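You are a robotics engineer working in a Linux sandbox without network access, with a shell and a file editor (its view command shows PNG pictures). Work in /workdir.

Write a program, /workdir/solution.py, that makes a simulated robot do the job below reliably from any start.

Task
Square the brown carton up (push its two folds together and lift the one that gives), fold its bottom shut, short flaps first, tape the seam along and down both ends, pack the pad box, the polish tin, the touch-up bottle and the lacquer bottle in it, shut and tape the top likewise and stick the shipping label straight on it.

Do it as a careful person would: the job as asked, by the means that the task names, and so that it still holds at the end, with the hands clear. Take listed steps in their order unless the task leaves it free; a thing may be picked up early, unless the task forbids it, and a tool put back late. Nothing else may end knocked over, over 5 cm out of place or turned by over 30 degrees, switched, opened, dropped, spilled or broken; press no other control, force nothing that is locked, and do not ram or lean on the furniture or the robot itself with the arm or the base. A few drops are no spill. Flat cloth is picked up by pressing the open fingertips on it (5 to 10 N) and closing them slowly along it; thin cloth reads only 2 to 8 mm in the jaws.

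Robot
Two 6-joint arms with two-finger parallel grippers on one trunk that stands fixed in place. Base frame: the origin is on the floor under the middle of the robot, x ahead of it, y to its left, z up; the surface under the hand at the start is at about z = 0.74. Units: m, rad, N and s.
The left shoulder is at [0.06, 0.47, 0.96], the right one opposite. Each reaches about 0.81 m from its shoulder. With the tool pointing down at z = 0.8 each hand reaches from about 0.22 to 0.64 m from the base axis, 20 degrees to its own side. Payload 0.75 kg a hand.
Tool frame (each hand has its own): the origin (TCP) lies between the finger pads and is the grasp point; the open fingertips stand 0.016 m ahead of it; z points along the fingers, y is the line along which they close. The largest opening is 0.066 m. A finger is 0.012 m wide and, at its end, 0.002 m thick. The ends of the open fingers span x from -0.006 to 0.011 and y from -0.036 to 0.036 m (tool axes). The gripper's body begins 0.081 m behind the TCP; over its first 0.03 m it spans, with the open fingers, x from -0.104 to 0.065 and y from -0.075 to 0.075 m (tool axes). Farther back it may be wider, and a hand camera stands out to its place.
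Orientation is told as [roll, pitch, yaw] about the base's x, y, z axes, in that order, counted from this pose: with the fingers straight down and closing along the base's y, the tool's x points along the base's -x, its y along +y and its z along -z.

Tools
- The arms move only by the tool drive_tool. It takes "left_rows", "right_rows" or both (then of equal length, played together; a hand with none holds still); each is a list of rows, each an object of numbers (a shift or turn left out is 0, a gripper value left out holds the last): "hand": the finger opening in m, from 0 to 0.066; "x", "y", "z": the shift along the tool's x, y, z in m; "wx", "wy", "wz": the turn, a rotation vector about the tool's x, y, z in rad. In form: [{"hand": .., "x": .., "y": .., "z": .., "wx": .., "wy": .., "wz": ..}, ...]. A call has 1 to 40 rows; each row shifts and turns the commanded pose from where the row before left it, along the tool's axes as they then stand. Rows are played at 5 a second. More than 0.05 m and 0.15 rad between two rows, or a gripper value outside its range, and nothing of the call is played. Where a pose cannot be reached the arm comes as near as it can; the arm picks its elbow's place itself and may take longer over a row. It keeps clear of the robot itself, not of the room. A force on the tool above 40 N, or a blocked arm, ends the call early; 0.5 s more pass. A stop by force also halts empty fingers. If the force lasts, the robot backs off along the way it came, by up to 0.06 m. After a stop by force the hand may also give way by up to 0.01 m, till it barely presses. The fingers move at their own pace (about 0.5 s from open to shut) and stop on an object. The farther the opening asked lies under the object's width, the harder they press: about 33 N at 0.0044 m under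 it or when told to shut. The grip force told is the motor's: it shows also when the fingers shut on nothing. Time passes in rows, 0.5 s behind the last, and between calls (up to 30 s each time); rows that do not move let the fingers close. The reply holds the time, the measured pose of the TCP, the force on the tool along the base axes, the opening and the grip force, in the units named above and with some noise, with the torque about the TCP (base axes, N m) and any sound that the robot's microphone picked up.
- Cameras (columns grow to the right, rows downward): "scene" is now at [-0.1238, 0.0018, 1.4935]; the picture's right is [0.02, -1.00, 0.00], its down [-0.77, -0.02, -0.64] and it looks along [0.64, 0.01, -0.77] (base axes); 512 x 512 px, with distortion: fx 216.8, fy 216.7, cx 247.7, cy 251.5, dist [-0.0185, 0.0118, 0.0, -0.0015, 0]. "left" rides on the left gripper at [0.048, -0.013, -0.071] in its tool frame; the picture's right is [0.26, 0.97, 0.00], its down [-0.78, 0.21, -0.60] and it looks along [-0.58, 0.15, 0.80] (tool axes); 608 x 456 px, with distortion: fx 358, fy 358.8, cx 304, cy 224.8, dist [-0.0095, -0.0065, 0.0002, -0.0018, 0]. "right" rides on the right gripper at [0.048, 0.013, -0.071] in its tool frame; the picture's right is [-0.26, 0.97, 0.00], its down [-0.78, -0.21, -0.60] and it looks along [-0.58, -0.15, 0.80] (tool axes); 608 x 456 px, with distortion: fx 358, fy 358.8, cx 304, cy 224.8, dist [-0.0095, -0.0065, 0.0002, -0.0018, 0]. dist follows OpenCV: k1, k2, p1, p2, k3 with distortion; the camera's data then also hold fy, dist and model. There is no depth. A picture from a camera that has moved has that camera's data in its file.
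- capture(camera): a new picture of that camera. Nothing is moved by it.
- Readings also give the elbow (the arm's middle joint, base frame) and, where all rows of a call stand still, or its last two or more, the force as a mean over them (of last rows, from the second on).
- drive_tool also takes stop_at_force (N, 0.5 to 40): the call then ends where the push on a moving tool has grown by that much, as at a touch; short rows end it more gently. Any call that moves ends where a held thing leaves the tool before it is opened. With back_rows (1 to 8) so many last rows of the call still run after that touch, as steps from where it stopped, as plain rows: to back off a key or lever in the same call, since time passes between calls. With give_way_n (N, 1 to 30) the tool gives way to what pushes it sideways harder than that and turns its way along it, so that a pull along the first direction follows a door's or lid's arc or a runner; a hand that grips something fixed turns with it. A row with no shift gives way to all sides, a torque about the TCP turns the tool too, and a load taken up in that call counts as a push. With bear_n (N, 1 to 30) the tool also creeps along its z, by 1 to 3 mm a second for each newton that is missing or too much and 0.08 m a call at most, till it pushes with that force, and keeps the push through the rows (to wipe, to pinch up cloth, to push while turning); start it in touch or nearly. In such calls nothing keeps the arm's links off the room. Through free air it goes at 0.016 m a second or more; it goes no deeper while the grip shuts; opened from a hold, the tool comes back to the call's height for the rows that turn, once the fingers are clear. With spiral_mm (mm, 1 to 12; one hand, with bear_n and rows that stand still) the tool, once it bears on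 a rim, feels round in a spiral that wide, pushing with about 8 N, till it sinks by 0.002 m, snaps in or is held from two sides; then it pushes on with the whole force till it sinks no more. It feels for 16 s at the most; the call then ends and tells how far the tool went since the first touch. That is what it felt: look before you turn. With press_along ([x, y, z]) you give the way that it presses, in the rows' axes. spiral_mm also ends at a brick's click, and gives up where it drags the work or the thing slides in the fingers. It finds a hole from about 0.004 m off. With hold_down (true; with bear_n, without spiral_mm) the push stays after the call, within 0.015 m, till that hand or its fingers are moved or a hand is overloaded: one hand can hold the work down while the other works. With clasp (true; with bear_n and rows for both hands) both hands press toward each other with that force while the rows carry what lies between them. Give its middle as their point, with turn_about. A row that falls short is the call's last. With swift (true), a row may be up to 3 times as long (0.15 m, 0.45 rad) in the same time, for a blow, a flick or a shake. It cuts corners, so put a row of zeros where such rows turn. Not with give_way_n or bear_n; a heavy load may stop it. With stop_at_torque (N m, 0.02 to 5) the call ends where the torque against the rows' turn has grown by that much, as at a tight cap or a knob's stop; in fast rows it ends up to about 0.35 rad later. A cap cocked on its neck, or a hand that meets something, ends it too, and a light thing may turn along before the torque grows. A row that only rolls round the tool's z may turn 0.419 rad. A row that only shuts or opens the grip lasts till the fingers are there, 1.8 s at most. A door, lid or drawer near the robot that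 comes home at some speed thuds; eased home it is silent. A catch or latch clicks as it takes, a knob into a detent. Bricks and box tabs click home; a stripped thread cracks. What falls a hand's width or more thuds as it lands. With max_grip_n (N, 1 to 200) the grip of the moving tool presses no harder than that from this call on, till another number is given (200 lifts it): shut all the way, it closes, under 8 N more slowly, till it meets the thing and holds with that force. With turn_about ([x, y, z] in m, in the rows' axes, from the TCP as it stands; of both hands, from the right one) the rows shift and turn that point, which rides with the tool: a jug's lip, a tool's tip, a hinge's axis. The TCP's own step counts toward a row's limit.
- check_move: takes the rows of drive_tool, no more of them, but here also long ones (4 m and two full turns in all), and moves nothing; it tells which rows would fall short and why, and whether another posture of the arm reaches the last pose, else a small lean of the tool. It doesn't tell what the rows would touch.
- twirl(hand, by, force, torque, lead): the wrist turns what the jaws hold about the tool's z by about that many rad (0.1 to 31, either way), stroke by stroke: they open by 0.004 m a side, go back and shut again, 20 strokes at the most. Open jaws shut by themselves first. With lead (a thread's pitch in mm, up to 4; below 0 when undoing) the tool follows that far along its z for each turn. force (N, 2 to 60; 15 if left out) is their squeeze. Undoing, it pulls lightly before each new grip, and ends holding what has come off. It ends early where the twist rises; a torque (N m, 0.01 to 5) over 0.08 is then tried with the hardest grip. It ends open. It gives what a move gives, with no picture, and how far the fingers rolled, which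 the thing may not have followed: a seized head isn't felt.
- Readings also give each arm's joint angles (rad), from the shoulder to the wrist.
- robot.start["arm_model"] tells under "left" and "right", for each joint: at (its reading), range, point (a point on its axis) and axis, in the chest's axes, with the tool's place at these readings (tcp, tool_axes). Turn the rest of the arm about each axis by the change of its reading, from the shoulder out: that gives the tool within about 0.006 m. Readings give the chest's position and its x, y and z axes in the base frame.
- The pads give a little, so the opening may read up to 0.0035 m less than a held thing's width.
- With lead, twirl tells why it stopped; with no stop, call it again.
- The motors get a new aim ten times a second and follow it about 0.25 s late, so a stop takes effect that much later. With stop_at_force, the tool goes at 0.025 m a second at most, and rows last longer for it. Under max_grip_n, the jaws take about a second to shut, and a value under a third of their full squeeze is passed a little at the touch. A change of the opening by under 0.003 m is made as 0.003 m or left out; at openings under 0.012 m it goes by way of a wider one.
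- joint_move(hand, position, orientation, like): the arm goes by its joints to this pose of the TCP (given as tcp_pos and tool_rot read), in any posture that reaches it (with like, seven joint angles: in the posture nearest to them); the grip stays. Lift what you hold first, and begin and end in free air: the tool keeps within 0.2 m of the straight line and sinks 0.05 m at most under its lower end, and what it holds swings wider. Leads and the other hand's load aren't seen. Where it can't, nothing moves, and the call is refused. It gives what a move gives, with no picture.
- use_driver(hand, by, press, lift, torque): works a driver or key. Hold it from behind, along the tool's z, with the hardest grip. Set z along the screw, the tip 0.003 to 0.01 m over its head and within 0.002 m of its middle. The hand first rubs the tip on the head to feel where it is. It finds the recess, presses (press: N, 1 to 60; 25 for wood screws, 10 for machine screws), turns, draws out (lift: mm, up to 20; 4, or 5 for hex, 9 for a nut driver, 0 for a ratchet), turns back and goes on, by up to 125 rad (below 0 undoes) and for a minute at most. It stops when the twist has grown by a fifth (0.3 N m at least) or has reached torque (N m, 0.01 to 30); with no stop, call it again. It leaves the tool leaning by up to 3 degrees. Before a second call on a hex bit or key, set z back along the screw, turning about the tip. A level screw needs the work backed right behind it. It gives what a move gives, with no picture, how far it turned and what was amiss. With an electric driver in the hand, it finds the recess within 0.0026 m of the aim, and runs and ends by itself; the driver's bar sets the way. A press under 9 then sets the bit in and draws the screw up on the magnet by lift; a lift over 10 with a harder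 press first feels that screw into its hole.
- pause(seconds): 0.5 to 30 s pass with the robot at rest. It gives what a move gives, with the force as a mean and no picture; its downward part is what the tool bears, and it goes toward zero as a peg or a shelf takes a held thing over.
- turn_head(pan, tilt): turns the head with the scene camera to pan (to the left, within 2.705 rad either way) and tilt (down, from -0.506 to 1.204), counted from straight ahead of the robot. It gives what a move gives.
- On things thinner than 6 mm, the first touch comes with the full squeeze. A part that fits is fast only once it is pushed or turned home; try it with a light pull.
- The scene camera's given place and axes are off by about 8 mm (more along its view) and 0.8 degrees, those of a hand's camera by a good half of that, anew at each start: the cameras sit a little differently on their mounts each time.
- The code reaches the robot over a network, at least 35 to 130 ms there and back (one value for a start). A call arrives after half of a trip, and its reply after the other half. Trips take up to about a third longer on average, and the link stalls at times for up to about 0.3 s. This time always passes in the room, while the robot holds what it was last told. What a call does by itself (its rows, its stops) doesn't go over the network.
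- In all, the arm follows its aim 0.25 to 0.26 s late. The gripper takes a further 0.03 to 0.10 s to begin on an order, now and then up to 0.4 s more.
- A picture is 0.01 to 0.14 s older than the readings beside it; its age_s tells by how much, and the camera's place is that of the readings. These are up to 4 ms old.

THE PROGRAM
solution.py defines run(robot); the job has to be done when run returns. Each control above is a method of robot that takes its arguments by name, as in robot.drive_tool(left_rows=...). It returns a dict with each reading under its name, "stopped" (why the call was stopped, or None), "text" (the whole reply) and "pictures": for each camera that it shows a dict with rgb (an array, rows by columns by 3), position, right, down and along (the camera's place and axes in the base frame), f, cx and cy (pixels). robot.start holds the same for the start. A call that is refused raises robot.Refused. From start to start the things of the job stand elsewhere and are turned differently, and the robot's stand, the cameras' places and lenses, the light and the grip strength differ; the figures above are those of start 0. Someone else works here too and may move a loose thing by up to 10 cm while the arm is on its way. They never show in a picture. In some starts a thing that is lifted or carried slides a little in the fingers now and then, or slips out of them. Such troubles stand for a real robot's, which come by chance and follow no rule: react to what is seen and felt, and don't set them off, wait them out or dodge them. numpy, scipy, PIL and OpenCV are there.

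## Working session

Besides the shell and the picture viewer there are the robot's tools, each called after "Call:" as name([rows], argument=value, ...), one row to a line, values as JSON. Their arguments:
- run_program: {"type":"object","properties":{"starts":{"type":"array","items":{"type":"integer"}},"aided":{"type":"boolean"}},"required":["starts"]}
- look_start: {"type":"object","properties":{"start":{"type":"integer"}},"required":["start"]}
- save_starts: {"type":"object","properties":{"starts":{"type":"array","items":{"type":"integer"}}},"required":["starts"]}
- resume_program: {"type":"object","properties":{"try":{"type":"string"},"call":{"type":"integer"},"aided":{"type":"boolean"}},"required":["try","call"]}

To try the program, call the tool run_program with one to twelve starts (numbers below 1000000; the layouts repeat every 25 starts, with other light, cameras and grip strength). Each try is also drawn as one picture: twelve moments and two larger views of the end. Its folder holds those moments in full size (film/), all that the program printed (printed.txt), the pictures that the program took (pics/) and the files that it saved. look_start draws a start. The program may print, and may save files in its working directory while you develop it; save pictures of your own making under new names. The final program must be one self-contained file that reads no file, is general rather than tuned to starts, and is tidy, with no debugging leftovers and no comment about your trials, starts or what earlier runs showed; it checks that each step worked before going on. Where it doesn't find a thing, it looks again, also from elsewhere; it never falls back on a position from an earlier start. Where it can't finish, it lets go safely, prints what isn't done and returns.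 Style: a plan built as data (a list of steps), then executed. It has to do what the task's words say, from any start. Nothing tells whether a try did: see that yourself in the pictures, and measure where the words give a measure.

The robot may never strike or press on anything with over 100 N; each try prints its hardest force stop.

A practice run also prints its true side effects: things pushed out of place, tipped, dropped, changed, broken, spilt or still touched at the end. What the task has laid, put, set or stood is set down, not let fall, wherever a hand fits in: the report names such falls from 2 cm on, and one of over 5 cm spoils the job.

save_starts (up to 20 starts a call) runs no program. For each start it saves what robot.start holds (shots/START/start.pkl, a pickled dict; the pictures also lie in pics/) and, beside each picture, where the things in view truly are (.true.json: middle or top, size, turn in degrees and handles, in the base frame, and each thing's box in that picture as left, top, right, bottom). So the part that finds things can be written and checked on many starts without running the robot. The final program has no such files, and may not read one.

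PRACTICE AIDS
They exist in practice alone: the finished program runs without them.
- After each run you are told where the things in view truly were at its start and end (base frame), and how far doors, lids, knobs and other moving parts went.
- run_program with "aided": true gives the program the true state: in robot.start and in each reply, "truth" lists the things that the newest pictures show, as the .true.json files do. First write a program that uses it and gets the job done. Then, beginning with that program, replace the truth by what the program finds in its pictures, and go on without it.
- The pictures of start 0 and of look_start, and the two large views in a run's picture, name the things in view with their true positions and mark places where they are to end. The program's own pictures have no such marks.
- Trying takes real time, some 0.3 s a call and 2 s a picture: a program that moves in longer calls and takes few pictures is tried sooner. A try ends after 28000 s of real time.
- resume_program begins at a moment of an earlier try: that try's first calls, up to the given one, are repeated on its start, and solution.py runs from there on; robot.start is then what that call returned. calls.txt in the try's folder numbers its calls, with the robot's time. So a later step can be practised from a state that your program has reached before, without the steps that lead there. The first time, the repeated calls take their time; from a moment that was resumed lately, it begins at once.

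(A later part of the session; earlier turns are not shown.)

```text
truly, at the end (base frame, m): pad box middle [0.502, -0.709, 0.754], turned 131.0 degrees; brown carton inside top [0.23, 0.119, 0.813], turned -59.0 degrees; polish tin middle [0.564, -0.493, 0.753], turned 87.0 degrees; touch-up bottle middle [0.545, -0.604, 0.777], turned -23.0 degrees; lacquer bottle middle [0.435, -0.8, 0.777], turned -174.0 degrees; shipping label middle [0.523, 0.243, 0.815], turned -67.0 degrees; red tape gun middle [0.408, 0.432, 0.769], turned 6.0 degrees; brown carton left top flap middle [0.325, 0.21, 0.748], turned to 0.0 degrees (shut 90.0, open 0.0); brown carton front top flap middle [0.343, 0.186, 0.742], turned to 0.0 degrees (shut 90.0, open 0.0); brown carton left wall middle [0.254, 0.168, 0.748], turned to 2.0 degrees (shut 90.0, open 0.0); label feeder middle [0.558, 0.258, 0.777], turned -67.0 degrees; brown carton left bottom flap middle [0.183, 0.126, 0.748], turned to 0.0 degrees (shut 90.0, open 0.0)
truly, parts that move: brown carton back bottom flap turns from 90 (shut) to 0 (open) degrees: 0 at the start, 0 to 0 on the way, 0 at the end; brown carton left wall turns from 90 (shut) to 0 (open) degrees: 2 at the start, 2 to 2 on the way, 2 at the end; brown carton back wall turns from 90 (shut) to 0 (open) degrees: 178 at the start, 178 to 178 on the way, 178 at the end; brown carton left bottom flap turns from 90 (shut) to 0 (open) degrees: 0 at the start, 0 to 0 on the way, 0 at the end; brown carton left top flap turns from 90 (shut) to 0 (open) degrees: 0 at the start, 0 to 0 on the way, 0 at the end; brown carton front top flap turns from 90 (shut) to 0 (open) degrees: 0 at the start, 0 to 0 on the way, 0 at the end; brown carton back top flap turns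 from 90 (shut) to 0 (open) degrees: 0 at the start, 0 to 0 on the way, 0 at the end; brown carton front bottom flap turns from 90 (shut) to 0 (open) degrees: 0 at the start, 0 to 0 on the way, 0 at the end
done

start 208: the program ran to its end; ended at 489 s after 286 calls; force stops 0; side effects: none; picture: runs/093_start208/film.png
truly, at the start (base frame, m): pad box middle [0.485, -0.175, 0.754], turned -108.0 degrees; brown carton inside top [0.318, 0.145, 0.813], turned -90.0 degrees; polish tin middle [0.621, -0.092, 0.753], turned -137.0 degrees; touch-up bottle middle [0.55, -0.187, 0.777], turned -20.0 degrees; lacquer bottle middle [0.66, 0.127, 0.777], turned 110.0 degrees; shipping label middle [0.576, 0.24, 0.815], turned -90.0 degrees
truly, at the end (base frame, m): 
truly, parts that move: brown carton left bottom flap turns from 90 (shut) to 0 (open) degrees: 0 at the start, 0 to 0 on the way, 0 at the end; brown carton left wall turns from 90 (shut) to 0 (open) degrees: 2 at the start, 2 to 2 on the way, 2 at the end; brown carton front bottom flap turns from 90 (shut) to 0 (open) degrees: 0 at the start, 0 to 0 on the way, -0 at the end; brown carton left top flap turns from 90 (shut) to 0 (open) degrees: 0 at the start, 0 to 0 on the way, 0 at the end; brown carton front top flap turns from 90 (shut) to 0 (open) degrees: 0 at the start, 0 to 0 on the way, -0 at the end; brown carton back wall turns from 90 (shut) to 0 (open) degrees: 178 at the start, 178 to 178 on the way, 178 at the end; brown carton back top flap turns from 90 (shut) to 0 (open) degrees: 0 at the start, 0 to 0 on the way, 0 at the end; brown carton back bottom flap turns from 90 (shut) to 0 (open) degrees: 0 at the start, 0 to 0 on the way, 0 at the end
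done

start 209: the program ran to its end; ended at 446 s after 264 calls; force stops 0; side effects: none; picture: runs/093_start209/film.png
truly, at the start (base frame, m): brown carton middle [0.363, 0.045, 0.742], turned -90.0 degrees; pad box middle [0.415, -0.254, 0.754], turned -169.0 degrees; brown carton inside top [0.318, 0.045, 0.813], turned -90.0 degrees; polish tin middle [0.618, -0.268, 0.753], turned -21.0 degrees; touch-up bottle middle [0.598, -0.117, 0.777], turned -132.0 degrees; lacquer bottle middle [0.521, -0.298, 0.777], turned 28.0 degrees; shipping label middle [0.576, 0.14, 0.815], turned -90.0 degrees; brown carton left wall middle [0.363, 0.075, 0.748], turned to 2.0 degrees (shut 90.0, open 0.0); brown carton left bottom flap middle [0.281, 0.075, 0.748], turned to 0.0 degrees (shut 90.0, open 0.0); brown carton front bottom flap middle [0.277, 0.045, 0.742], turned to 0.0 degrees (shut 90.0, open 0.0); brown carton left top flap middle [0.445, 0.075, 0.748], turned to 0.0 degrees (shut 90.0, open 0.0); brown carton front top flap middle [0.449, 0.045, 0.742], turned to 0.0 degrees (shut 90.0, open 0.0); brown carton back wall middle [0.363, -0.095, 0.751], turned to 178.0 degrees (shut 90.0, open 0.0); brown carton back bottom flap middle [0.277, -0.095, 0.751], turned to 0.0 degrees (shut 90.0, open 0.0); brown carton back top flap middle [0.449, -0.095, 0.751], turned to 0.0 degrees (shut 90.0, open 0.0); red tape gun middle [0.407, 0.284, 0.769], turned 2.0 degrees
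truly, at the end (base frame, m): brown carton middle [0.363, 0.045, 0.742], turned -90.0 degrees; pad box middle [0.562, -0.497, 0.754], turned 177.0 degrees; brown carton inside top [0.318, 0.045, 0.813], turned -90.0 degrees; polish tin middle [0.498, -0.712, 0.753], turned -51.0 degrees; touch-up bottle middle [0.431, -0.805, 0.777], turned 157.0 degrees; lacquer bottle middle [0.537, -0.609, 0.777], turned -3.0 degrees; shipping label middle [0.576, 0.14, 0.815], turned -90.0 degrees; red tape gun middle [0.407, 0.284, 0.769], turned 2.0 degrees; brown carton back top flap middle [0.449, -0.095, 0.751], turned to 0.0 degrees (shut 90.0, open 0.0); brown carton back wall middle [0.363, -0.095, 0.751], turned to 178.0 degrees (shut 90.0, open 0.0)
truly, parts that move: brown carton left wall turns from 90 (shut) to 0 (open) degrees: 2 at the start, 2 to 2 on the way, 2 at the end; brown carton left bottom flap turns from 90 (shut) to 0 (open) degrees: 0 at the start, 0 to 0 on the way, 0 at the end; brown carton front bottom flap turns from 90 (shut) to 0 (open) degrees: 0 at the start, 0 to 0 on the way, 0 at the end; brown carton left top flap turns from 90 (shut) to 0 (open) degrees: 0 at the start, 0 to 0 on the way, 0 at the end; brown carton front top flap turns from 90 (shut) to 0 (open) degrees: 0 at the start, 0 to 0 on the way, 0 at the end; brown carton back wall turns from 90 (shut) to 0 (open) degrees: 178 at the start, 178 to 178 on the way, 178 at the end; brown carton back bottom flap turns from 90 (shut) to 0 (open) degrees: 0 at the start, 0 to 0 on the way, 0 at the end; brown carton back top flap turns from 90 (shut) to 0 (open) degrees: 0 at the start, 0 to 0 on the way, 0 at the end
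done
```

```bash
cd /workdir; for s in 201 202 203 204 205 207 208 209; do echo "=== $s"; awk '/## set the goods/{p=1} p' runs/093_start$s/log.txt | grep -E 'LAY|KNOCK|recover|SHOVE|FAIL|carry |MOVED' | cut -c1-190; awk '/---- recover/{p=1} p' runs/093_start$s/log.txt | grep meas | head -3 | cut -c1-190; done
```

```text
=== 201
   LAY polish tin 48 150 (571 -430 766) 160
   ---- recover #146 c41
   carry polish tin right lean 50 (569 -421 766) -> (559 -496 740)
   meas #179 c45 confirm<carry polish tin pose0 sup 0.90 seen 58 (562 -499 740) y12 err (-1 2 0) y0.0 tilt 0
   carry touch-up bottle right lean 9 (595 -300 740) -> (541 -608 740)
   meas #201 c47 confirm<carry touch-up bottle pose0 sup 0.75 seen 130 (539 -608 740) y-30 err (-3 2 0) y0.0 tilt 0
   carry lacquer bottle right lean 9 (609 -196 740) -> (497 -712 740)
   meas #223 c49 confirm<carry lacquer bottle pose0 sup 0.74 seen 129 (496 -709 740) y-59 err (-3 2 0) y0.0 tilt 0
   carry pad box right lean 48 (601 58 740) -> (432 -805 740)
   meas #246 c51 confirm<carry pad box pose0 sup 0.73 seen 79 (430 -803 740) y-43 err (-2 0 0) y-0.5 tilt 0
   meas #152 c43 inspect<locate polish tin pose0 sup 0.36 seen 100 (567 -422 740) y0 err (6 -1 -12) y0.0 tilt 84
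   meas #152 c43 measure_good<inspect polish tin pose2 sup 0.77 seen 100 (569 -421 766) y166 err (-4 3 1) y0.0 tilt 84
   meas #155 c44 confirm<pick_good polish tin pose2 sup 0.59 seen 76 (570 -421 766) y167 err (-4 3 1) y0.0 tilt 84
=== 202
   LAY pad box 48 0 (568 -417 775) 220
   ---- recover #157 c45
   carry polish tin right lean 9 (481 -237 740) -> (541 -608 740)
   meas #185 c49 confirm<carry polish tin pose0 sup 0.94 seen 85 (539 -608 740) y-46 err (1 -4 0) y0.0 tilt 0
   carry lacquer bottle right lean 9 (526 -48 740) -> (497 -712 740)
   meas #203 c51 confirm<carry lacquer bottle pose0 sup 0.66 seen 126 (496 -714 740) y-73 err (-1 -4 0) y0.0 tilt 0
   carry touch-up bottle right lean 29 (595 -34 740) -> (432 -805 740)
   meas #227 c53 confirm<carry touch-up bottle pose0 sup 0.71 seen 134 (433 -808 740) y-87 err (-1 -5 0) y0.0 tilt 0
   carry pad box right lean 90 (549 -438 775) -> (570 -488 775)
   meas #249 c55 confirm<carry pad box pose2 sup 1.00 seen 94 (568 -491 775) y-143 err (-3 -2 0) y81.9 tilt 90
   carry pad box right lean 50 (568 -491 775) -> (559 -496 740)
   meas #271 c57 confirm<carry pad box pose0 sup 1.00 seen 69 (561 -497 740) y-22 err (2 -4 0) y-0.7 tilt 180
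   meas #164 c47 inspect<locate pad box pose0 sup 0.36 seen 127 (574 -413 740) y47 err (14 13 -21) y28.0 tilt 90
   meas #164 c47 measure_good<inspect pad box pose2 sup 0.79 seen 125 (549 -438 775) y46 err (-1 -2 0) y27.6 tilt 90
   meas #164 c47 measure_good<inspect pad box pose1 sup 0.37 seen 123 (581 -424 761) y-36 err (13 -9 -14) y-55.5 tilt 90
=== 203
   carry pad box left lean 12 (618 191 740) -> (462 55 752)
   meas #143 c42 confirm<carry pad box pose0 sup 0.93 seen 92 (459 54 752) y14 err (-5 -5 0) y-0.6 tilt 0
   LAY pad box 48 0 (559 -412 775) 260
   KNOCK pad box -5.0
   MOVED #166-167 pad_box [0.562, -0.421, 0.775] -7.0 -> [0.593, -0.423, 0.775] -175.0 tilt 90 knock<aside<action
   ---- recover #169 c43
   carry pad box right lean 50 (589 -413 775) -> (559 -496 740)
   meas #200 c47 confirm<carry pad box pose0 sup 1.00 seen 65 (555 -497 740) y-2 err (0 -4 0) y0.2 tilt 0
   carry polish tin right lean 29 (639 -118 740) -> (541 -608 740)
   meas #225 c49 confirm<carry polish tin pose0 sup 0.95 seen 85 (541 -609 740) y-61 err (0 -5 0) y0.0 tilt 0
   carry touch-up bottle left lean 29 (625 115 740) -> (462 55 752)
   meas #247 c51 confirm<carry touch-up bottle pose0 sup 0.88 seen 118 (464 54 752) y-16 err (-3 -5 0) y0.0 tilt 0
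   carry touch-up bottle right lean 19 (464 54 752) -> (497 -712 740)
   FAIL #261 c52 stopped in row 27 (right hand): the held thing left the tool; the commanded pose is now the measured one @ aside>set_goods_aside>move_toward_parking>carry>carry>set_good>tra
   FAIL check #265 c52
   carry touch-up bottle right lean 70 (629 -441 755) -> (497 -712 740)
   MOVED #283-284 touch-up_bottle [0.626, -0.402, 0.755] 9.0 -> [0.63, -0.5, 0.755] -172.0 tilt 90 travel<pick_good<carry
   FAIL #286 c59 the touch-up bottle is not where it was @ aside>set_goods_aside>move_toward_parking>carry>carry>pick_good>confirm
   FAIL check #288 c59
   carry lacquer bottle left lean 39 (722 231 740) -> (462 55 752)
   meas #325 c67 confirm<carry lacquer bottle pose0 sup 0.85 seen 99 (461 54 752) y-46 err (-3 -6 0) y0.0 tilt 0
   carry lacquer bottle right lean 19 (461 54 752) -> (497 -712 740)
   meas #346 c69 confirm<carry lacquer bottle pose0 sup 0.83 seen 140 (501 -715 740) y-134 err (0 -4 0) y0.0 tilt 0
   SHOVE touch-up bottle right (669 -553 767) (627 -497 767) lean 9
   MOVED #351-352 touch-up_bottle [0.63, -0.5, 0.755] -172.0 -> [0.61, -0.482, 0.754] 178.0 tilt 90 shove<shove<move_toward_parking
   SHOVE touch-up bottle right (613 -545 767) (607 -475 767) lean 9
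   MOVED #375-376 touch-up_bottle [0.61, -0.482, 0.754] 178.0 -> [0.612, -0.431, 0.754] 174.0 tilt 90 shove<shove<move_toward_parking
   carry touch-up bottle right lean 70 (606 -471 755) -> (432 -805 740)
   meas #405 c81 confirm<carry touch-up bottle pose0 sup 0.74 seen 58 (442 -813 740) y-26 err (4 -9 0) y0.0 tilt 0
   FAIL #405 c81 the touch-up bottle is not where it was @ aside>set_goods_aside>move_toward_parking>carry>carry>confirm
   FAIL check #407 c81
   meas #175 c45 inspect<locate pad box pose0 sup 0.26 seen 128 (593 -448 740) y93 err (0 -25 -21) y88.4 tilt 90
   meas #175 c45 measure_good<inspect pad box pose2 sup 0.98 seen 121 (589 -413 775) y-84 err (-2 -4 0) y-89.2 tilt 90
   meas #175 c45 measure_good<inspect pad box pose1 sup 0.26 seen 120 (603 -424 761) y-142 err (2 10 -14) y32.6 tilt 90
=== 204
   LAY polish tin 48 120 (566 -437 766) 120
   ---- recover #146 c41
   carry polish tin right lean 50 (574 -435 766) -> (559 -496 740)
   meas #177 c45 confirm<carry polish tin pose0 sup 0.95 seen 62 (564 -494 740) y27 err (1 -1 0) y0.0 tilt 0
   carry lacquer bottle right lean 9 (612 -226 740) -> (541 -608 740)
   meas #200 c47 confirm<carry lacquer bottle pose0 sup 0.82 seen 137 (538 -606 740) y-46 err (-3 -2 0) y0.0 tilt 0
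   carry touch-up bottle right lean 19 (586 -69 740) -> (497 -712 740)
   meas #219 c49 confirm<carry touch-up bottle pose0 sup 0.82 seen 146 (498 -711 740) y-58 err (-3 -2 0) y0.0 tilt 0
   carry pad box left lean 48 (667 107 740) -> (449 57 752)
   meas #235 c51 confirm<carry pad box pose0 sup 0.95 seen 66 (449 55 752) y32 err (4 -2 0) y-1.2 tilt 0
   carry pad box right lean 19 (449 55 752) -> (432 -805 740)
   meas #256 c53 confirm<carry pad box pose0 sup 1.00 seen 102 (433 -805 740) y-42 err (-4 -1 0) y-1.1 tilt 0
   meas #152 c43 inspect<locate polish tin pose0 sup 0.27 seen 101 (574 -429 740) y0 err (8 -8 -12) y0.0 tilt 84
   meas #152 c43 measure_good<inspect polish tin pose2 sup 0.64 seen 98 (574 -435 766) y124 err (0 -3 1) y0.0 tilt 84
   meas #155 c44 confirm<pick_good polish tin pose2 sup 0.66 seen 80 (572 -434 766) y126 err (-2 -2 1) y0.0 tilt 84
=== 205
   LAY pad box 40 0 (572 -430 775) 160
   ---- recover #151 c41
   carry lacquer bottle right lean 9 (503 -196 740) -> (541 -608 740)
   meas #178 c45 confirm<carry lacquer bottle pose0 sup 0.82 seen 140 (539 -608 740) y-46 err (6 1 0) y0.0 tilt 0
   carry polish tin right lean 9 (488 -110 740) -> (497 -712 740)
   meas #200 c47 confirm<carry polish tin pose0 sup 0.91 seen 90 (497 -714 740) y-29 err (7 0 0) y0.0 tilt 0
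   carry touch-up bottle left lean 9 (560 119 740) -> (341 -30 752)
   meas #220 c49 confirm<carry touch-up bottle pose0 sup 0.86 seen 130 (341 -31 752) y-20 err (2 1 0) y0.0 tilt 0
   carry touch-up bottle right lean 9 (341 -31 752) -> (432 -805 740)
   meas #243 c51 confirm<carry touch-up bottle pose0 sup 0.81 seen 139 (430 -802 740) y-116 err (7 1 0) y0.0 tilt 0
   carry pad box right lean 90 (544 -423 775) -> (570 -488 775)
   meas #265 c53 confirm<carry pad box pose2 sup 1.00 seen 100 (572 -485 775) y-146 err (5 1 0) y80.5 tilt 90
   carry pad box right lean 50 (572 -485 775) -> (559 -496 740)
   meas #286 c55 confirm<carry pad box pose0 sup 1.00 seen 62 (559 -494 740) y-2 err (6 1 0) y0.5 tilt 180
   meas #161 c43 inspect<locate pad box pose0 sup 0.40 seen 134 (577 -433 740) y160 err (24 -6 -21) y77.3 tilt 90
   meas #161 c43 measure_good<inspect pad box pose2 sup 1.00 seen 135 (544 -423 775) y-15 err (5 1 0) y81.7 tilt 90
   meas #161 c43 measure_good<inspect pad box pose1 sup 0.37 seen 139 (549 -409 761) y73 err (9 14 -14) y-9.3 tilt 90
=== 207
   LAY polish tin 48 30 (569 -434 766) 140
   ---- recover #154 c41
   carry touch-up bottle right lean 9 (416 -129 740) -> (541 -608 740)
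   meas #177 c45 confirm<carry touch-up bottle pose0 sup 0.82 seen 128 (539 -609 740) y-60 err (-6 -5 0) y0.0 tilt 0
   carry polish tin right lean 50 (575 -429 766) -> (559 -496 740)
   meas #200 c47 confirm<carry polish tin pose0 sup 0.62 seen 65 (562 -498 740) y11 err (-2 -5 0) y0.0 tilt 0
   carry pad box right lean 15 (611 -128 740) -> (497 -712 740)
   meas #228 c49 confirm<carry pad box pose0 sup 1.00 seen 114 (496 -712 740) y130 err (-6 -3 0) y-0.4 tilt 0
   carry lacquer bottle left lean 29 (623 90 740) -> (345 47 752)
   meas #249 c51 confirm<carry lacquer bottle pose0 sup 0.94 seen 115 (345 45 752) y-29 err (-2 -3 0) y0.0 tilt 0
   carry lacquer bottle right lean 9 (345 45 752) -> (432 -805 740)
   meas #272 c53 confirm<carry lacquer bottle pose0 sup 0.80 seen 128 (429 -803 740) y-131 err (-6 -3 0) y0.0 tilt 0
   meas #160 c43 inspect<locate polish tin pose0 sup 0.37 seen 99 (572 -425 740) y0 err (3 -8 -12) y0.0 tilt 84
   meas #160 c43 measure_good<inspect polish tin pose2 sup 0.72 seen 96 (575 -429 766) y142 err (-4 -4 1) y0.0 tilt 84
   meas #163 c44 confirm<pick_good touch-up bottle pose0 sup 0.72 seen 130 (417 -129 740) y0 err (-3 -3 0) y0.0 tilt 0
=== 208
   LAY pad box 48 0 (570 -434 775) 140
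   ---- recover #146 c41
   carry touch-up bottle right lean 9 (551 -184 740) -> (559 -496 740)
   meas #173 c45 confirm<carry touch-up bottle pose0 sup 0.82 seen 135 (559 -494 740) y26 err (2 3 0) y0.0 tilt 0
   carry polish tin right lean 29 (622 -89 740) -> (541 -608 740)
   meas #195 c47 confirm<carry polish tin pose0 sup 0.97 seen 76 (541 -610 740) y-30 err (5 2 0) y0.0 tilt 0
   carry lacquer bottle left lean 48 (659 129 740) -> (382 26 752)
   meas #220 c49 confirm<carry lacquer bottle pose0 sup 0.79 seen 104 (383 27 752) y-60 err (2 -1 0) y0.0 tilt 0
   carry lacquer bottle right lean 9 (383 27 752) -> (497 -712 740)
   meas #242 c51 confirm<carry lacquer bottle pose0 sup 0.84 seen 135 (498 -713 740) y-148 err (4 2 0) y0.0 tilt 0
   carry pad box right lean 90 (548 -418 775) -> (446 -805 775)
   meas #261 c53 confirm<carry pad box pose2 sup 1.00 seen 102 (444 -808 775) y176 err (2 0 0) y-77.8 tilt 90
   carry pad box right lean 50 (444 -808 775) -> (432 -805 740)
   meas #286 c55 confirm<carry pad box pose0 sup 1.00 seen 65 (430 -804 740) y-42 err (5 0 -1) y-0.5 tilt 179
   meas #152 c43 inspect<locate pad box pose0 sup 0.43 seen 134 (576 -440 740) y141 err (18 -12 -21) y82.0 tilt 90
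   meas #152 c43 measure_good<inspect pad box pose2 sup 0.93 seen 135 (548 -418 775) y-35 err (2 1 0) y84.1 tilt 90
   meas #152 c43 measure_good<inspect pad box pose1 sup 0.37 seen 135 (559 -409 761) y48 err (12 10 -14) y-11.2 tilt 90
=== 209
   LAY pad box 48 0 (572 -430 775) 160
   KNOCK pad box -105.00000000000001
   MOVED #153-154 pad_box [0.563, -0.427, 0.775] -76.0 -> [0.544, -0.454, 0.775] 92.0 tilt 90 knock<aside<action
   ---- recover #156 c41
   carry lacquer bottle right lean 9 (517 -297 740) -> (541 -608 740)
   meas #181 c45 confirm<carry lacquer bottle pose0 sup 0.83 seen 121 (535 -608 740) y-30 err (-2 1 0) y0.0 tilt 0
   carry polish tin right lean 9 (614 -266 740) -> (497 -712 740)
   meas #203 c47 confirm<carry polish tin pose0 sup 0.98 seen 82 (497 -711 740) y-28 err (-1 1 0) y0.0 tilt 0
   carry touch-up bottle right lean 19 (593 -116 740) -> (432 -805 740)
   meas #224 c49 confirm<carry touch-up bottle pose0 sup 0.69 seen 123 (430 -805 740) y-71 err (-1 0 0) y0.0 tilt 0
   carry pad box right lean 90 (528 -450 775) -> (570 -506 775)
   meas #241 c51 confirm<carry pad box pose2 sup 1.00 seen 99 (570 -506 775) y137 err (-3 2 0) y42.1 tilt 90
   carry pad box right lean 50 (570 -506 775) -> (559 -496 740)
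   meas #264 c53 confirm<carry pad box pose0 sup 0.98 seen 61 (560 -495 740) y-2 err (-2 2 0) y0.3 tilt 180
   meas #162 c43 inspect<locate pad box pose0 sup 0.27 seen 145 (553 -442 740) y70 err (9 12 -21) y-21.3 tilt 90
   meas #162 c43 measure_good<inspect pad box pose2 sup 0.99 seen 137 (528 -450 775) y-15 err (-3 1 0) y72.1 tilt 90
   meas #162 c43 measure_good<inspect pad box pose1 sup 0.34 seen 135 (523 -463 761) y73 err (-7 -13 -14) y-18.5 tilt 90
```

```bash
cd /workdir && awk '/## set the goods/{p=1} p' runs/093_start206/log.txt | cut -c1-190 | head -70
```

```text
## set the goods aside #125 c40 t=204
   carry pad box right lean 48 (577 -71 740) -> (559 -496 740)
   meas #130 c41 confirm<pick_good pad box pose0 sup 1.00 seen 72 (576 -72 740) y101 err (-1 3 0) y-0.8 tilt 0
   meas #149 c42 confirm<carry pad box pose0 sup 0.99 seen 75 (559 -496 740) y13 err (3 5 0) y-0.4 tilt 0
   LAY pad box 48 0 (572 -430 775) 160
   meas #152 c43 confirm<pick_good pad box pose0 sup 1.00 seen 71 (560 -496 740) y13 err (4 5 0) y-0.3 tilt 0
   #172 c43 lay wait lw=2 | miss (-3 1 1) (-2 -3 0) op (66 66) 
   KNOCK pad box -105.00000000000001
   MOVED #173-174 pad_box [0.552, -0.433, 0.775] -69.0 -> [0.54, -0.453, 0.761] 74.0 tilt 90 knock<aside<action
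   #176 c43 knock wait lw=2 | miss (-3 1 1) (1 0 5) op (66 66) 
   ---- recover #176 c43
   meas #182 c45 inspect<locate pad box pose0 sup 0.45 seen 135 (549 -451 740) y73 err (9 2 -7) y-0.6 tilt 90
   meas #182 c45 measure_good<inspect pad box pose2 sup 0.38 seen 129 (525 -458 775) y-15 err (-2 -9 14) y-89.8 tilt 90
   meas #182 c45 measure_good<inspect pad box pose1 sup 0.98 seen 133 (556 -453 761) y-106 err (2 4 0) y-0.6 tilt 90
   carry polish tin right lean 9 (519 -165 740) -> (541 -608 740)
   meas #185 c46 confirm<pick_good polish tin pose0 sup 0.93 seen 86 (520 -164 740) y0 err (2 5 0) y0.0 tilt 0
   meas #203 c47 confirm<carry polish tin pose0 sup 0.93 seen 86 (538 -609 740) y-30 err (4 4 0) y0.0 tilt 0
   carry touch-up bottle right lean 9 (587 -258 740) -> (497 -712 740)
   meas #206 c48 confirm<pick_good touch-up bottle pose0 sup 0.79 seen 131 (587 -258 740) y0 err (2 5 0) y0.0 tilt 0
   meas #226 c49 confirm<carry touch-up bottle pose0 sup 0.81 seen 130 (494 -710 740) y-58 err (4 4 0) y0.0 tilt 0
   carry lacquer bottle right lean 9 (496 -46 740) -> (432 -805 740)
   meas #229 c50 confirm<pick_good lacquer bottle pose0 sup 0.75 seen 131 (495 -45 740) y0 err (-1 4 0) y0.0 tilt 0
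   meas #245 c51 confirm<carry lacquer bottle pose0 sup 0.83 seen 127 (430 -804 740) y-87 err (4 3 0) y0.0 tilt 0
   SHOVE pad box right (569 -457 790) (535 -447 790) lean 9
   meas #248 c52 confirm<shove pad box pose1 sup 1.00 seen 73 (556 -453 761) y-106 err (3 5 0) y-0.6 tilt 90
   MOVED #249-250 pad_box [0.54, -0.453, 0.761] 74.0 -> [0.513, -0.446, 0.761] 76.0 tilt 90 shove<shove<move_toward_parking
   meas #257 c54 inspect<locate pad box pose0 sup 0.51 seen 125 (523 -444 740) y75 err (10 2 -7) y-0.5 tilt 90
   meas #257 c54 measure_good<inspect pad box pose2 sup 0.39 seen 122 (526 -459 775) y166 err (-1 -10 14) y-89.6 tilt 90
   meas #257 c54 measure_good<inspect pad box pose1 sup 1.00 seen 126 (529 -446 761) y-104 err (3 4 0) y-0.4 tilt 90
   SHOVE pad box right (542 -450 790) (508 -441 790) lean 9
   meas #261 c55 confirm<shove pad box pose1 sup 1.00 seen 70 (529 -445 761) y-104 err (2 4 0) y-0.2 tilt 90
   MOVED #262-263 pad_box [0.513, -0.446, 0.761] 76.0 -> [0.489, -0.44, 0.761] 75.0 tilt 90 shove<shove<move_toward_parking
   meas #270 c57 inspect<locate pad box pose0 sup 0.66 seen 125 (499 -438 740) y74 err (10 2 -7) y-0.5 tilt 90
   meas #270 c57 measure_good<inspect pad box pose2 sup 0.39 seen 122 (475 -446 775) y-14 err (-1 -10 14) y-89.8 tilt 90
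   meas #270 c57 measure_good<inspect pad box pose1 sup 1.00 seen 126 (506 -440 761) y-105 err (3 4 0) y-0.5 tilt 90
   SHOVE pad box right (518 -444 790) (485 -435 790) lean 9
   meas #273 c58 confirm<shove pad box pose1 sup 1.00 seen 71 (505 -440 761) y-105 err (3 4 0) y-0.4 tilt 90
   MOVED #274-275 pad_box [0.489, -0.44, 0.761] 75.0 -> [0.465, -0.433, 0.761] 76.0 tilt 90 shove<shove<move_toward_parking
   meas #282 c60 inspect<locate pad box pose0 sup 0.52 seen 125 (474 -431 740) y75 err (9 2 -7) y-0.2 tilt 90
   meas #282 c60 measure_good<inspect pad box pose2 sup 0.38 seen 122 (450 -440 775) y-13 err (-1 -10 14) y-89.8 tilt 90
   meas #282 c60 measure_good<inspect pad box pose1 sup 1.00 seen 126 (481 -433 761) y-104 err (2 3 0) y-0.5 tilt 90
   SHOVE pad box right (494 -437 790) (460 -428 790) lean 9
   meas #285 c61 confirm<shove pad box pose1 sup 1.00 seen 72 (481 -433 761) y-104 err (2 4 0) y-0.5 tilt 90
   MOVED #286-287 pad_box [0.465, -0.433, 0.761] 76.0 -> [0.439, -0.426, 0.761] 75.0 tilt 90 shove<shove<move_toward_parking
   meas #294 c63 inspect<locate pad box pose0 sup 0.52 seen 126 (448 -425 740) y75 err (9 1 -7) y0.3 tilt 90
   meas #294 c63 measure_good<inspect pad box pose2 sup 0.38 seen 123 (424 -433 775) y-14 err (-1 -10 14) y-89.4 tilt 90
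   meas #294 c63 measure_good<inspect pad box pose1 sup 0.98 seen 126 (455 -427 761) y-104 err (2 3 0) y0.2 tilt 90
   SHOVE pad box right (468 -431 790) (434 -422 790) lean 9
   meas #297 c64 confirm<shove pad box pose1 sup 1.00 seen 71 (455 -426 761) y-104 err (2 4 0) y0.3 tilt 90
   MOVED #298-299 pad_box [0.439, -0.426, 0.761] 75.0 -> [0.413, -0.42, 0.761] 73.0 tilt 90 shove<shove<move_toward_parking
   meas #307 c66 inspect<locate pad box pose0 sup 0.51 seen 126 (423 -418 740) y73 err (10 2 -7) y0.2 tilt 90
   meas #307 c66 measure_good<inspect pad box pose2 sup 0.37 seen 124 (425 -434 775) y163 err (-2 -10 14) y-89.1 tilt 90
   meas #307 c66 measure_good<inspect pad box pose1 sup 1.00 seen 127 (429 -421 761) y-106 err (3 3 0) y0.0 tilt 90
   SHOVE pad box right (442 -425 790) (408 -415 790) lean 9
   meas #310 c67 confirm<shove pad box pose1 sup 0.99 seen 74 (429 -420 761) y-106 err (2 4 0) y0.0 tilt 90
   MOVED #311-312 pad_box [0.413, -0.42, 0.761] 73.0 -> [0.387, -0.411, 0.761] 73.0 tilt 90 shove<shove<move_toward_parking
   meas #319 c69 inspect<locate pad box pose0 sup 0.45 seen 127 (396 -410 740) y73 err (9 1 -7) y0.0 tilt 90
   meas #319 c69 measure_good<inspect pad box pose2 sup 0.39 seen 124 (398 -425 775) y163 err (-2 -10 14) y-89.0 tilt 90
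   meas #319 c69 measure_good<inspect pad box pose1 sup 0.99 seen 126 (376 -404 761) y72 err (2 3 0) y-0.1 tilt 90
   SHOVE pad box right (359 -400 790) (393 -410 790) lean 9
   meas #322 c70 confirm<shove pad box pose1 sup 1.00 seen 94 (376 -404 761) y72 err (2 3 0) y-0.3 tilt 90
   MOVED #323-324 pad_box [0.387, -0.411, 0.761] 73.0 -> [0.409, -0.417, 0.761] 74.0 tilt 90 shove<shove<move_toward_parking
   meas #331 c72 inspect<locate pad box pose0 sup 0.48 seen 130 (418 -415 740) y73 err (9 2 -7) y-0.6 tilt 90
   meas #331 c72 measure_good<inspect pad box pose2 sup 0.40 seen 126 (421 -430 775) y164 err (-1 -10 14) y-89.4 tilt 90
   meas #331 c72 measure_good<inspect pad box pose1 sup 0.98 seen 129 (398 -410 761) y73 err (3 3 0) y-0.7 tilt 90
   SHOVE pad box right (382 -406 790) (415 -416 790) lean 9
   meas #334 c73 confirm<shove pad box pose1 sup 1.00 seen 93 (398 -410 761) y73 err (3 3 0) y-0.6 tilt 90
   MOVED #335-336 pad_box [0.409, -0.417, 0.761] 74.0 -> [0.432, -0.422, 0.761] 74.0 tilt 90 shove<shove<move_toward_parking
   meas #344 c75 inspect<locate pad box pose0 sup 0.50 seen 131 (441 -421 740) y73 err (9 1 -7) y-0.0 tilt 90
   meas #344 c75 measure_good<inspect pad box pose2 sup 0.38 seen 125 (444 -436 775) y164 err (-2 -10 14) y-89.6 tilt 90
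```

```bash
cd /workdir && awk '/## square/{p=1} p' runs/093_start110/log.txt | cut -c1-220 | head -70
```

```text
## square the carton up #257 c63 t=464
   fit #262 c66 confirm_carton sup 0.97 seen 336 [-0.001  0.     0.364]
   #264 c66 drag_carton 0.36,-0.048,0,0.0449,0 lw=2 | miss (-1 -3 2) (1 1 1) op (65 65) 
   MOVED #220-270 c [0.363, 0.145, 0.742] -90.0 -> [0.368, -0.044, 0.742] -93.0 tilt 0 watch<look_at_carton<look_at_carton
   fit #271 c69 attempt sup 0.77 seen 550 [-0.002 -0.     1.793  1.682]
   LOOK #271 c69 (370 -40 740) y-2.2 [2] | true lw=2 c(368 -44 742) y-93 t0
   fit #276 c72 confirm_carton sup 0.91 seen 458 [ 0.     0.    -0.167]
   #277 c72 come_to_folds 2,0.015,0.012,0 lw=2 c(368 -44 742) y-93 t0 | miss (2 1 0) (0 0 1) op (65 50) 
   > #280 stopped in row 5 (right hand): the force on the tool passed its limit at 40 N (the readings are from after the stop); the commanded pose is now the measured one | sweep<feel_table
   #280 c72 feel_table -0.004 lw=2 c(368 -44 742) y-93 t0 | miss (0 0 0) (0 0 0) op (64 49) 
   FAIL #280 c72 stopped in row 5 (right hand): the force on the tool passed its limit at 40 N (the readings are from after the @ square_carton>crack_carton>feel_table>sweep
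   LET GO #280 c72 t=501
   fit #291 c75 attempt sup 0.72 seen 536 [ 0.     0.    -0.026  1.565]
   fit #291 c75 attempt sup 0.72 seen 536 [ 0.     0.    -0.026  1.565]
   fit #291 c75 attempt sup 0.72 seen 536 [ 0.     0.    -0.026  1.565]
   fit #291 c75 attempt sup 0.72 seen 536 [ 0.011  0.001 -0.022  1.57 ]
   fit #291 c75 attempt sup 0.32 seen 392 [-0.009  0.002  1.708 38.866]
   fit #291 c75 attempt sup 0.33 seen 388 [ 0.009  0.002  2.091 40.749]
   fit #291 c75 attempt sup 0.23 seen 353 [ 0.002  0.004 -6.086 76.745]
   fit #291 c75 attempt sup 0.26 seen 380 [ 0.001  0.014 -5.984 84.079]
   LOOK #291 c75 (370 -40 740) y-2.2 [2] | true lw=2 c(368 -44 742) y-93 t0
   FAIL check #291 c75
   fit #296 c78 confirm_carton sup 0.91 seen 464 [ 0.     0.    -0.131]
   #297 c78 come_to_folds 2,0.015,0.012,0 lw=2 c(368 -44 742) y-93 t0 | miss (3 0 2) (-1 0 0) op (65 50) 
   #301 c78 feel_table -0.004 lw=2 c(368 -44 742) y-93 t0 | miss (0 -2 4) (3 0 9) op (65 50) 
   #302 c78 feel_table 0.008 lw=2 c(368 -44 742) y-93 t0 | miss (-2 -1 0) (1 1 0) op (65 50) 
   #305 c78 push_folds 2,0,0,1 lw=2 c(366 -44 742) y-92 t0 | miss (0 -5 0) (0 4 1) op (65 53) 
   #306 c78 crack_carton 10,0,0,1 lw=9 c(366 -44 742) y-93 t0 | miss (0 -6 1) (-2 3 -1) op (65 53) 
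   #307 c78 crack_carton 32,0,0,1 lw=31 c(367 -46 742) y-92 t0 | miss (0 -6 1) (0 1 2) op (65 51) 
   #308 c78 crack_carton wait lw=32 c(367 -46 742) y-92 t0 | miss (0 -6 1) (1 2 4) op (65 51) 
   #309 c78 crack_carton 9,0.02,0.06,0 lw=12 c(366 -45 742) y-92 t0 | miss (0 1 0) (1 -1 -1) op (65 50) 
   fit #314 c81 attempt sup 0.80 seen 462 [-0.001 -0.001  0.268 11.599]
   LOOK #314 c81 (369 -40 740) y-2.0 [12] | true lw=12 c(366 -45 742) y-92 t0
   fit #319 c84 confirm_carton sup 0.92 seen 379 [-0.001  0.     0.023]
   #320 c84 come_to_folds 11.6,0.015,0.012,0 lw=12 c(366 -45 742) y-92 t0 | miss (0 0 0) (1 0 0) op (65 50) 
   #323 c84 push_folds 11.6,0,0,1 lw=12 c(367 -44 742) y-93 t0 | miss (-2 -5 0) (-1 4 0) op (65 52) 
   #324 c84 open_carton 91,0,0,1 lw=91 mid(368 -40 817) c(368 -39 745) y-92 t2 | miss (0 1 1) (0 0 0) op (65 51) 
   #325 c84 open_carton 91,0,0,1 lw=91 mid(368 -40 817) c(368 -39 745) y-92 t2 | miss (0 1 1) (0 1 0) op (65 51) 
   #326 c84 open_carton wait lw=91 mid(368 -40 817) c(368 -39 745) y-92 t2 | miss (0 1 1) (-1 1 0) op (65 51) 
   #327 c84 open_carton 91,0.014,0.003,0 lw=90 mid(368 -41 814) c(368 -42 742) y-92 t0 | miss (0 0 0) (0 1 -1) op (65 50) 
   #328 c84 open_carton 91,0.12,0.1,0 lw=90 mid(368 -41 814) c(368 -42 742) y-92 t0 | miss (2 0 2) (0 1 -1) op (65 50) 
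   #329 c84 open_carton 135,0,0,1 lw=134 mid(370 7 794) c(368 -42 742) y-92 t0 | miss (1 0 2) (-1 0 -1) op (65 60) 
   #330 c84 open_carton wait lw=135 mid(370 8 793) c(368 -42 742) y-92 t0 | miss (0 1 4) (-1 1 -2) op (65 60) 
   #331 c84 open_carton 85,0.03,0.06,0 lw=92 mid(368 -40 814) c(367 -43 742) y-92 t0 | miss (0 1 5) (1 0 1) op (65 51) 
   fit #336 c87 attempt sup 0.95 seen 486 [ 0.001 -0.006 -0.162 92.388]
   LOOK #336 c87 (369 -39 740) y-2.1 [92] | true lw=92 mid(368 -40 814) c(367 -43 742) y-92 t0
## end #336 c87 t=618
```

```bash
cd /workdir && cat src/d_flat.py
```

```text
# ---------------------------------------------------------------- the flat carton
# Its frame lies on the table under the middle of its lowest wall, with x along the folds and y toward the left fold.

SQUARING_SITE = Site(level(0.36, -0.04, TABLE, 0), (0.05, 0.24, 0.03, 0.06), 0.06)
CRACKING_HEIGHTS = -0.0012, -0.0025, 0.0003       # of the right fingertip over the fold's hinge, to be tried in turn


def note_lying(job):
    shift = WIDTH * cos(job.opened)
    job.body.things['carton'] = [block(job.carton, (-HEIGHT / 2 - FLAP, HEIGHT / 2 + FLAP),
                                       (-LENGTH / 2 - max(shift, 0) - CARD, LENGTH / 2 - min(shift, 0) + CARD),
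                                       (0, WIDTH * sin(job.opened) + 2 * CARD))]


def look_at_lying(job):
    job.opened, = look_at_carton(job, lying_shape, [[job.opened], [2], [14], [30], [50], [70], [90]], [12])
    job.opened = job.opened if job.opened > 6 else 2
    note_lying(job)


def drag_pose(start):
    """The open fingertips on top of the flat carton; they turn along with it."""
    def pose(side, x, y, yaw, height, push):
        flat = level(x, y, TABLE, yaw)
        spot = flat.at(0.02, 0.025, 0.008 + height) if side == 'left' else flat.at(0, -0.17, 0.011 + height)
        toward = INWARD[side] * heading(90 + yaw - 0.7 * max(start.yaw, 0))
        return fingertips_at(spot, leaning(toward, 20), TIP_FRONT, WIDE, -UP * push)
    return pose


def drag_carton(job, distance, angle):
    """Draws the lying carton, pressed flat, to where both hands can work on it."""
    goal = place_at(job, SQUARING_SITE)
    for _ in range(3):
        if is_near(job.carton, goal, distance, angle):
            return
        here, there = (vec(*frame.p[:2], frame.yaw) for frame in (job.carton, goal))
        there[:2] += unit((there - here)[:2]) * 0.008       # the hands lag
        high = 0.04 + WIDTH * sin(job.opened)
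        keys = [(*here, high, 0), (*here, 0.01, 0), (*here, 0, 0), (*here, 0, 7),
                (*there, 0, 7), (*there, 0, 0), (*there, 0.01, 0), (*there, high, 0)]
        pose = drag_pose(job.carton)
        approach_carton(job, pose, keys)
        job.body.sweep(SIDES, pose, keys)
        job.carton = goal
        note_lying(job)
        look_at_lying(job)
    require(is_near(job.carton, goal, 2 * distance, 2 * angle), 'the carton does not come along')


def left_stop(flat, lift, angle, gap, push, down):
    """The left hand's open fingertips on the table, along the left fold; the hand leans away as the wall rises."""
    lean, inward = np.interp(angle, (35, 70, 91), (10, 45, 53)), -flat.R[:, 1]
    point = flat.at(0, LENGTH / 2 + CARD + gap, lift + 0.012 * sin(lean))
    return fingertips_at(point, leaning(inward, lean), TIP_BACK, WIDE, inward * push - UP * down)


def right_hook(flat, lift, angle, outside, tilt, opening, push, down):
    """The right hand's outer fingertip, at `outside` and `lift` from the right fold's hinge."""
    R = flat.R @ turn_about((1, 0, 0), tilt) @ HAND_DOWN
    point = flat.at(0, -LENGTH / 2 - WIDTH * cos(angle) - outside, CARD + WIDTH * sin(angle) + lift)
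    return fingertips_at(point + R[:, 1] * opening / 2, R, opening=opening, force=flat.R[:, 1] * push - UP * down)


def cracking_pose(flat, errors, height):
    """The hands either side of the flat carton, the right fingertip at `height` over the hinge.

    The carton is opened by `angle`. The hands stand off by `gap` and `rise`, and push with `share` of their force.
    """
    def pose(side, angle, gap, rise, share):
        push, lift = share * np.interp(angle, (2, 10, 20, 35), (22, 22, 16, 11)), rise + errors[side]
        if side == 'left':
            return left_stop(flat, lift, angle, gap, push, 2 * min(push, 4))
        return right_hook(flat, lift + height, angle, gap + CARD, 22, 0.05, push, share * min(angle / 8, 1.5))
    return pose


def opening_pose(flat, errors):
    """The right hand's outer finger hooked under the lifted fold; near square, its inner one bears on the top wall."""
    def pose(side, angle, gap, rise, share):
        def by_angle(*values):
            return np.interp(angle, (10, 20, 45, 65, 80, 90, 105, 120, 135), values)

        push, lift = share * by_angle(12, 10, 6, 4.5, 3, 2, 1, 0, 0), rise + errors[side]
        if side == 'left':
            return left_stop(flat, lift, angle, gap, push, 0.7 * push)
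        outside, tilt = by_angle(2, 2, 2.4, 2, 2, 3, 5.5, 8.5, 11) / 1000, by_angle(22, 20, 16, 13, 11, 11, 11, 11, 11)
        opening, down = 0.048 + outside, share * by_angle(0, 1, 1.5, 3, 13, 16, 15, 9, 5)
        return right_hook(flat, lift + CARD - opening * sin(11), angle, gap + outside, tilt, opening, push, down)
    return pose


def feel_table(job, pose):
    """Sets both hands' fingertips on the table beside the folds, to learn how high each hand finds it."""
    def lowered(side, height):
        way = pose(side, 2, 0.015, 0, 0)
        tips = way.p + [(x, y * way.opening / 2, TIP) for x in (TIP_BACK, TIP_FRONT) for y in (-1, 1)] @ way.R.T
        return raised(way, TABLE + height - tips[:, 2].min())

    body = job.body
    body.sweep(SIDES, lowered, [(0.01,), (-0.004,)], step=0.003)
    job.table_errors.update({side: body.miss(side)[2] - 0.004 for side in SIDES})
    body.sweep(SIDES, lowered, [(-0.004,), (0.008,)], step=0.003)


def come_to_folds(job, pose, angle, last):
    body = job.body
    approach_carton(job, pose, [(angle, 0.015, 0.06, 0), (angle, 0, 0, 0), (last, 0, 0, 0)])
    body.sweep(SIDES, pose, [(angle, 0.015, 0.06, 0), (angle, 0.015, 0.012, 0)])
    body.settle(*SIDES)


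def push_folds(body, pose, angle):
    for gap in (0.012, 0):
        body.glide({side: pose(side, angle, gap, 0.002 * (side == 'left'), 0) for side in SIDES}, step=0.003)
    body.sweep(SIDES, pose, [(angle, 0, 0, 0), (angle, 0, 0, 0.1), (angle, 0, 0, 1)])


def crack_carton(job, height):
    """Pushes the folds together hard and lifts the right one a little, so that it stays off the table."""
    body, pose = job.body, cracking_pose(job.carton, job.table_errors, height)
    come_to_folds(job, pose, 2, 32)
    feel_table(job, pose)
    push_folds(body, pose, 2)
    body.sweep(SIDES, pose, [(2, 0, 0, 1), (10, 0, 0, 1)], step=0.003)
    body.sweep(SIDES, pose, [(10, 0, 0, 1), (32, 0, 0, 1)], step=0.006)
    body.wait(5)
    away = [(32, 0, 0, 1), (20, 0, 0, 0.3), (9, 0.001, 0, 0), (9, 0.02, 0.008, 0), (9, 0.02, 0.06, 0)]
    body.sweep(SIDES, pose, away, step=0.007)
    job.opened = 14
    note_lying(job)


def open_carton(job):
    """Lifts the right fold over and holds it beyond square, so that the carton springs back to square."""
    body, errors, angle = job.body, dict(job.table_errors), job.opened
    pose, upright = opening_pose(job.carton, errors), (91, 0, 0, 1)
    come_to_folds(job, pose, angle, 91)
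    push_folds(body, pose, angle)
    body.sweep(SIDES, pose, [(angle, 0, 0, 1), upright], step=0.006)
    errors['right'] += np.clip(body.miss('right')[2], -0.004, 0.004)        # so that it bears as hard as it is meant to
    body.sweep(['right'], pose, [upright, upright])
    body.wait(3)
    body.sweep(['left'], pose, [upright, (91, 0, 0, 0), (91, 0.012, 0.002, 0), (91, 0.014, 0.003, 0)], step=0.004)
    aside = [(91, 0.014, 0.003, 0), (91, 0.02, 0.03, 0), (91, 0.05, 0.075, 0), (91, 0.12, 0.1, 0)]
    body.sweep(['left'], pose, aside, step=0.015)
    body.sweep(['right'], pose, [upright, (135, 0, 0, 1)], step=0.007)
    body.wait(25)
    away = [(135, 0, 0, 1), (105, 0, 0, 0.6), (92, 0, 0.002, 0), (85, 0.008, 0.02, 0), (85, 0.03, 0.06, 0)]
    body.sweep(['right'], pose, away, step=0.007)
    job.opened = 90
    note_lying(job)


def square_carton(job):
    if job.opened < 60:
        drag_carton(job, *((0.028, 9) if job.attempt else (0.014, 5)))
    if job.opened == 2:
        crack_carton(job, CRACKING_HEIGHTS[job.attempt % len(CRACKING_HEIGHTS)])
        look_at_lying(job)
        require(job.opened > 2, 'the fold does not give')
    open_carton(job)


def is_square(job):
    look(job)
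    return job.opened > 78


def stand_carton_up(job):
    """Rolls the squared carton onto its top flaps."""
    start = job.carton * level(0, -WIDTH / 2 * cos(job.opened), 0, 90)
    x, y, _ = place_at(job, SQUARING_SITE).p
    end = x + 0.027, y, 0.86, 90, 100
    roll_box(job, (*start.p[:2], 0.84, start.yaw, 10), end, 0.93)
    job.carton, job.stands = level(x + 0.004, y, TABLE + HEIGHT + FLAP + 0.0005, 90), True
    set_box_down(job, end, 0.93)


def is_standing(job):
    look(job)
    return job.stands
```

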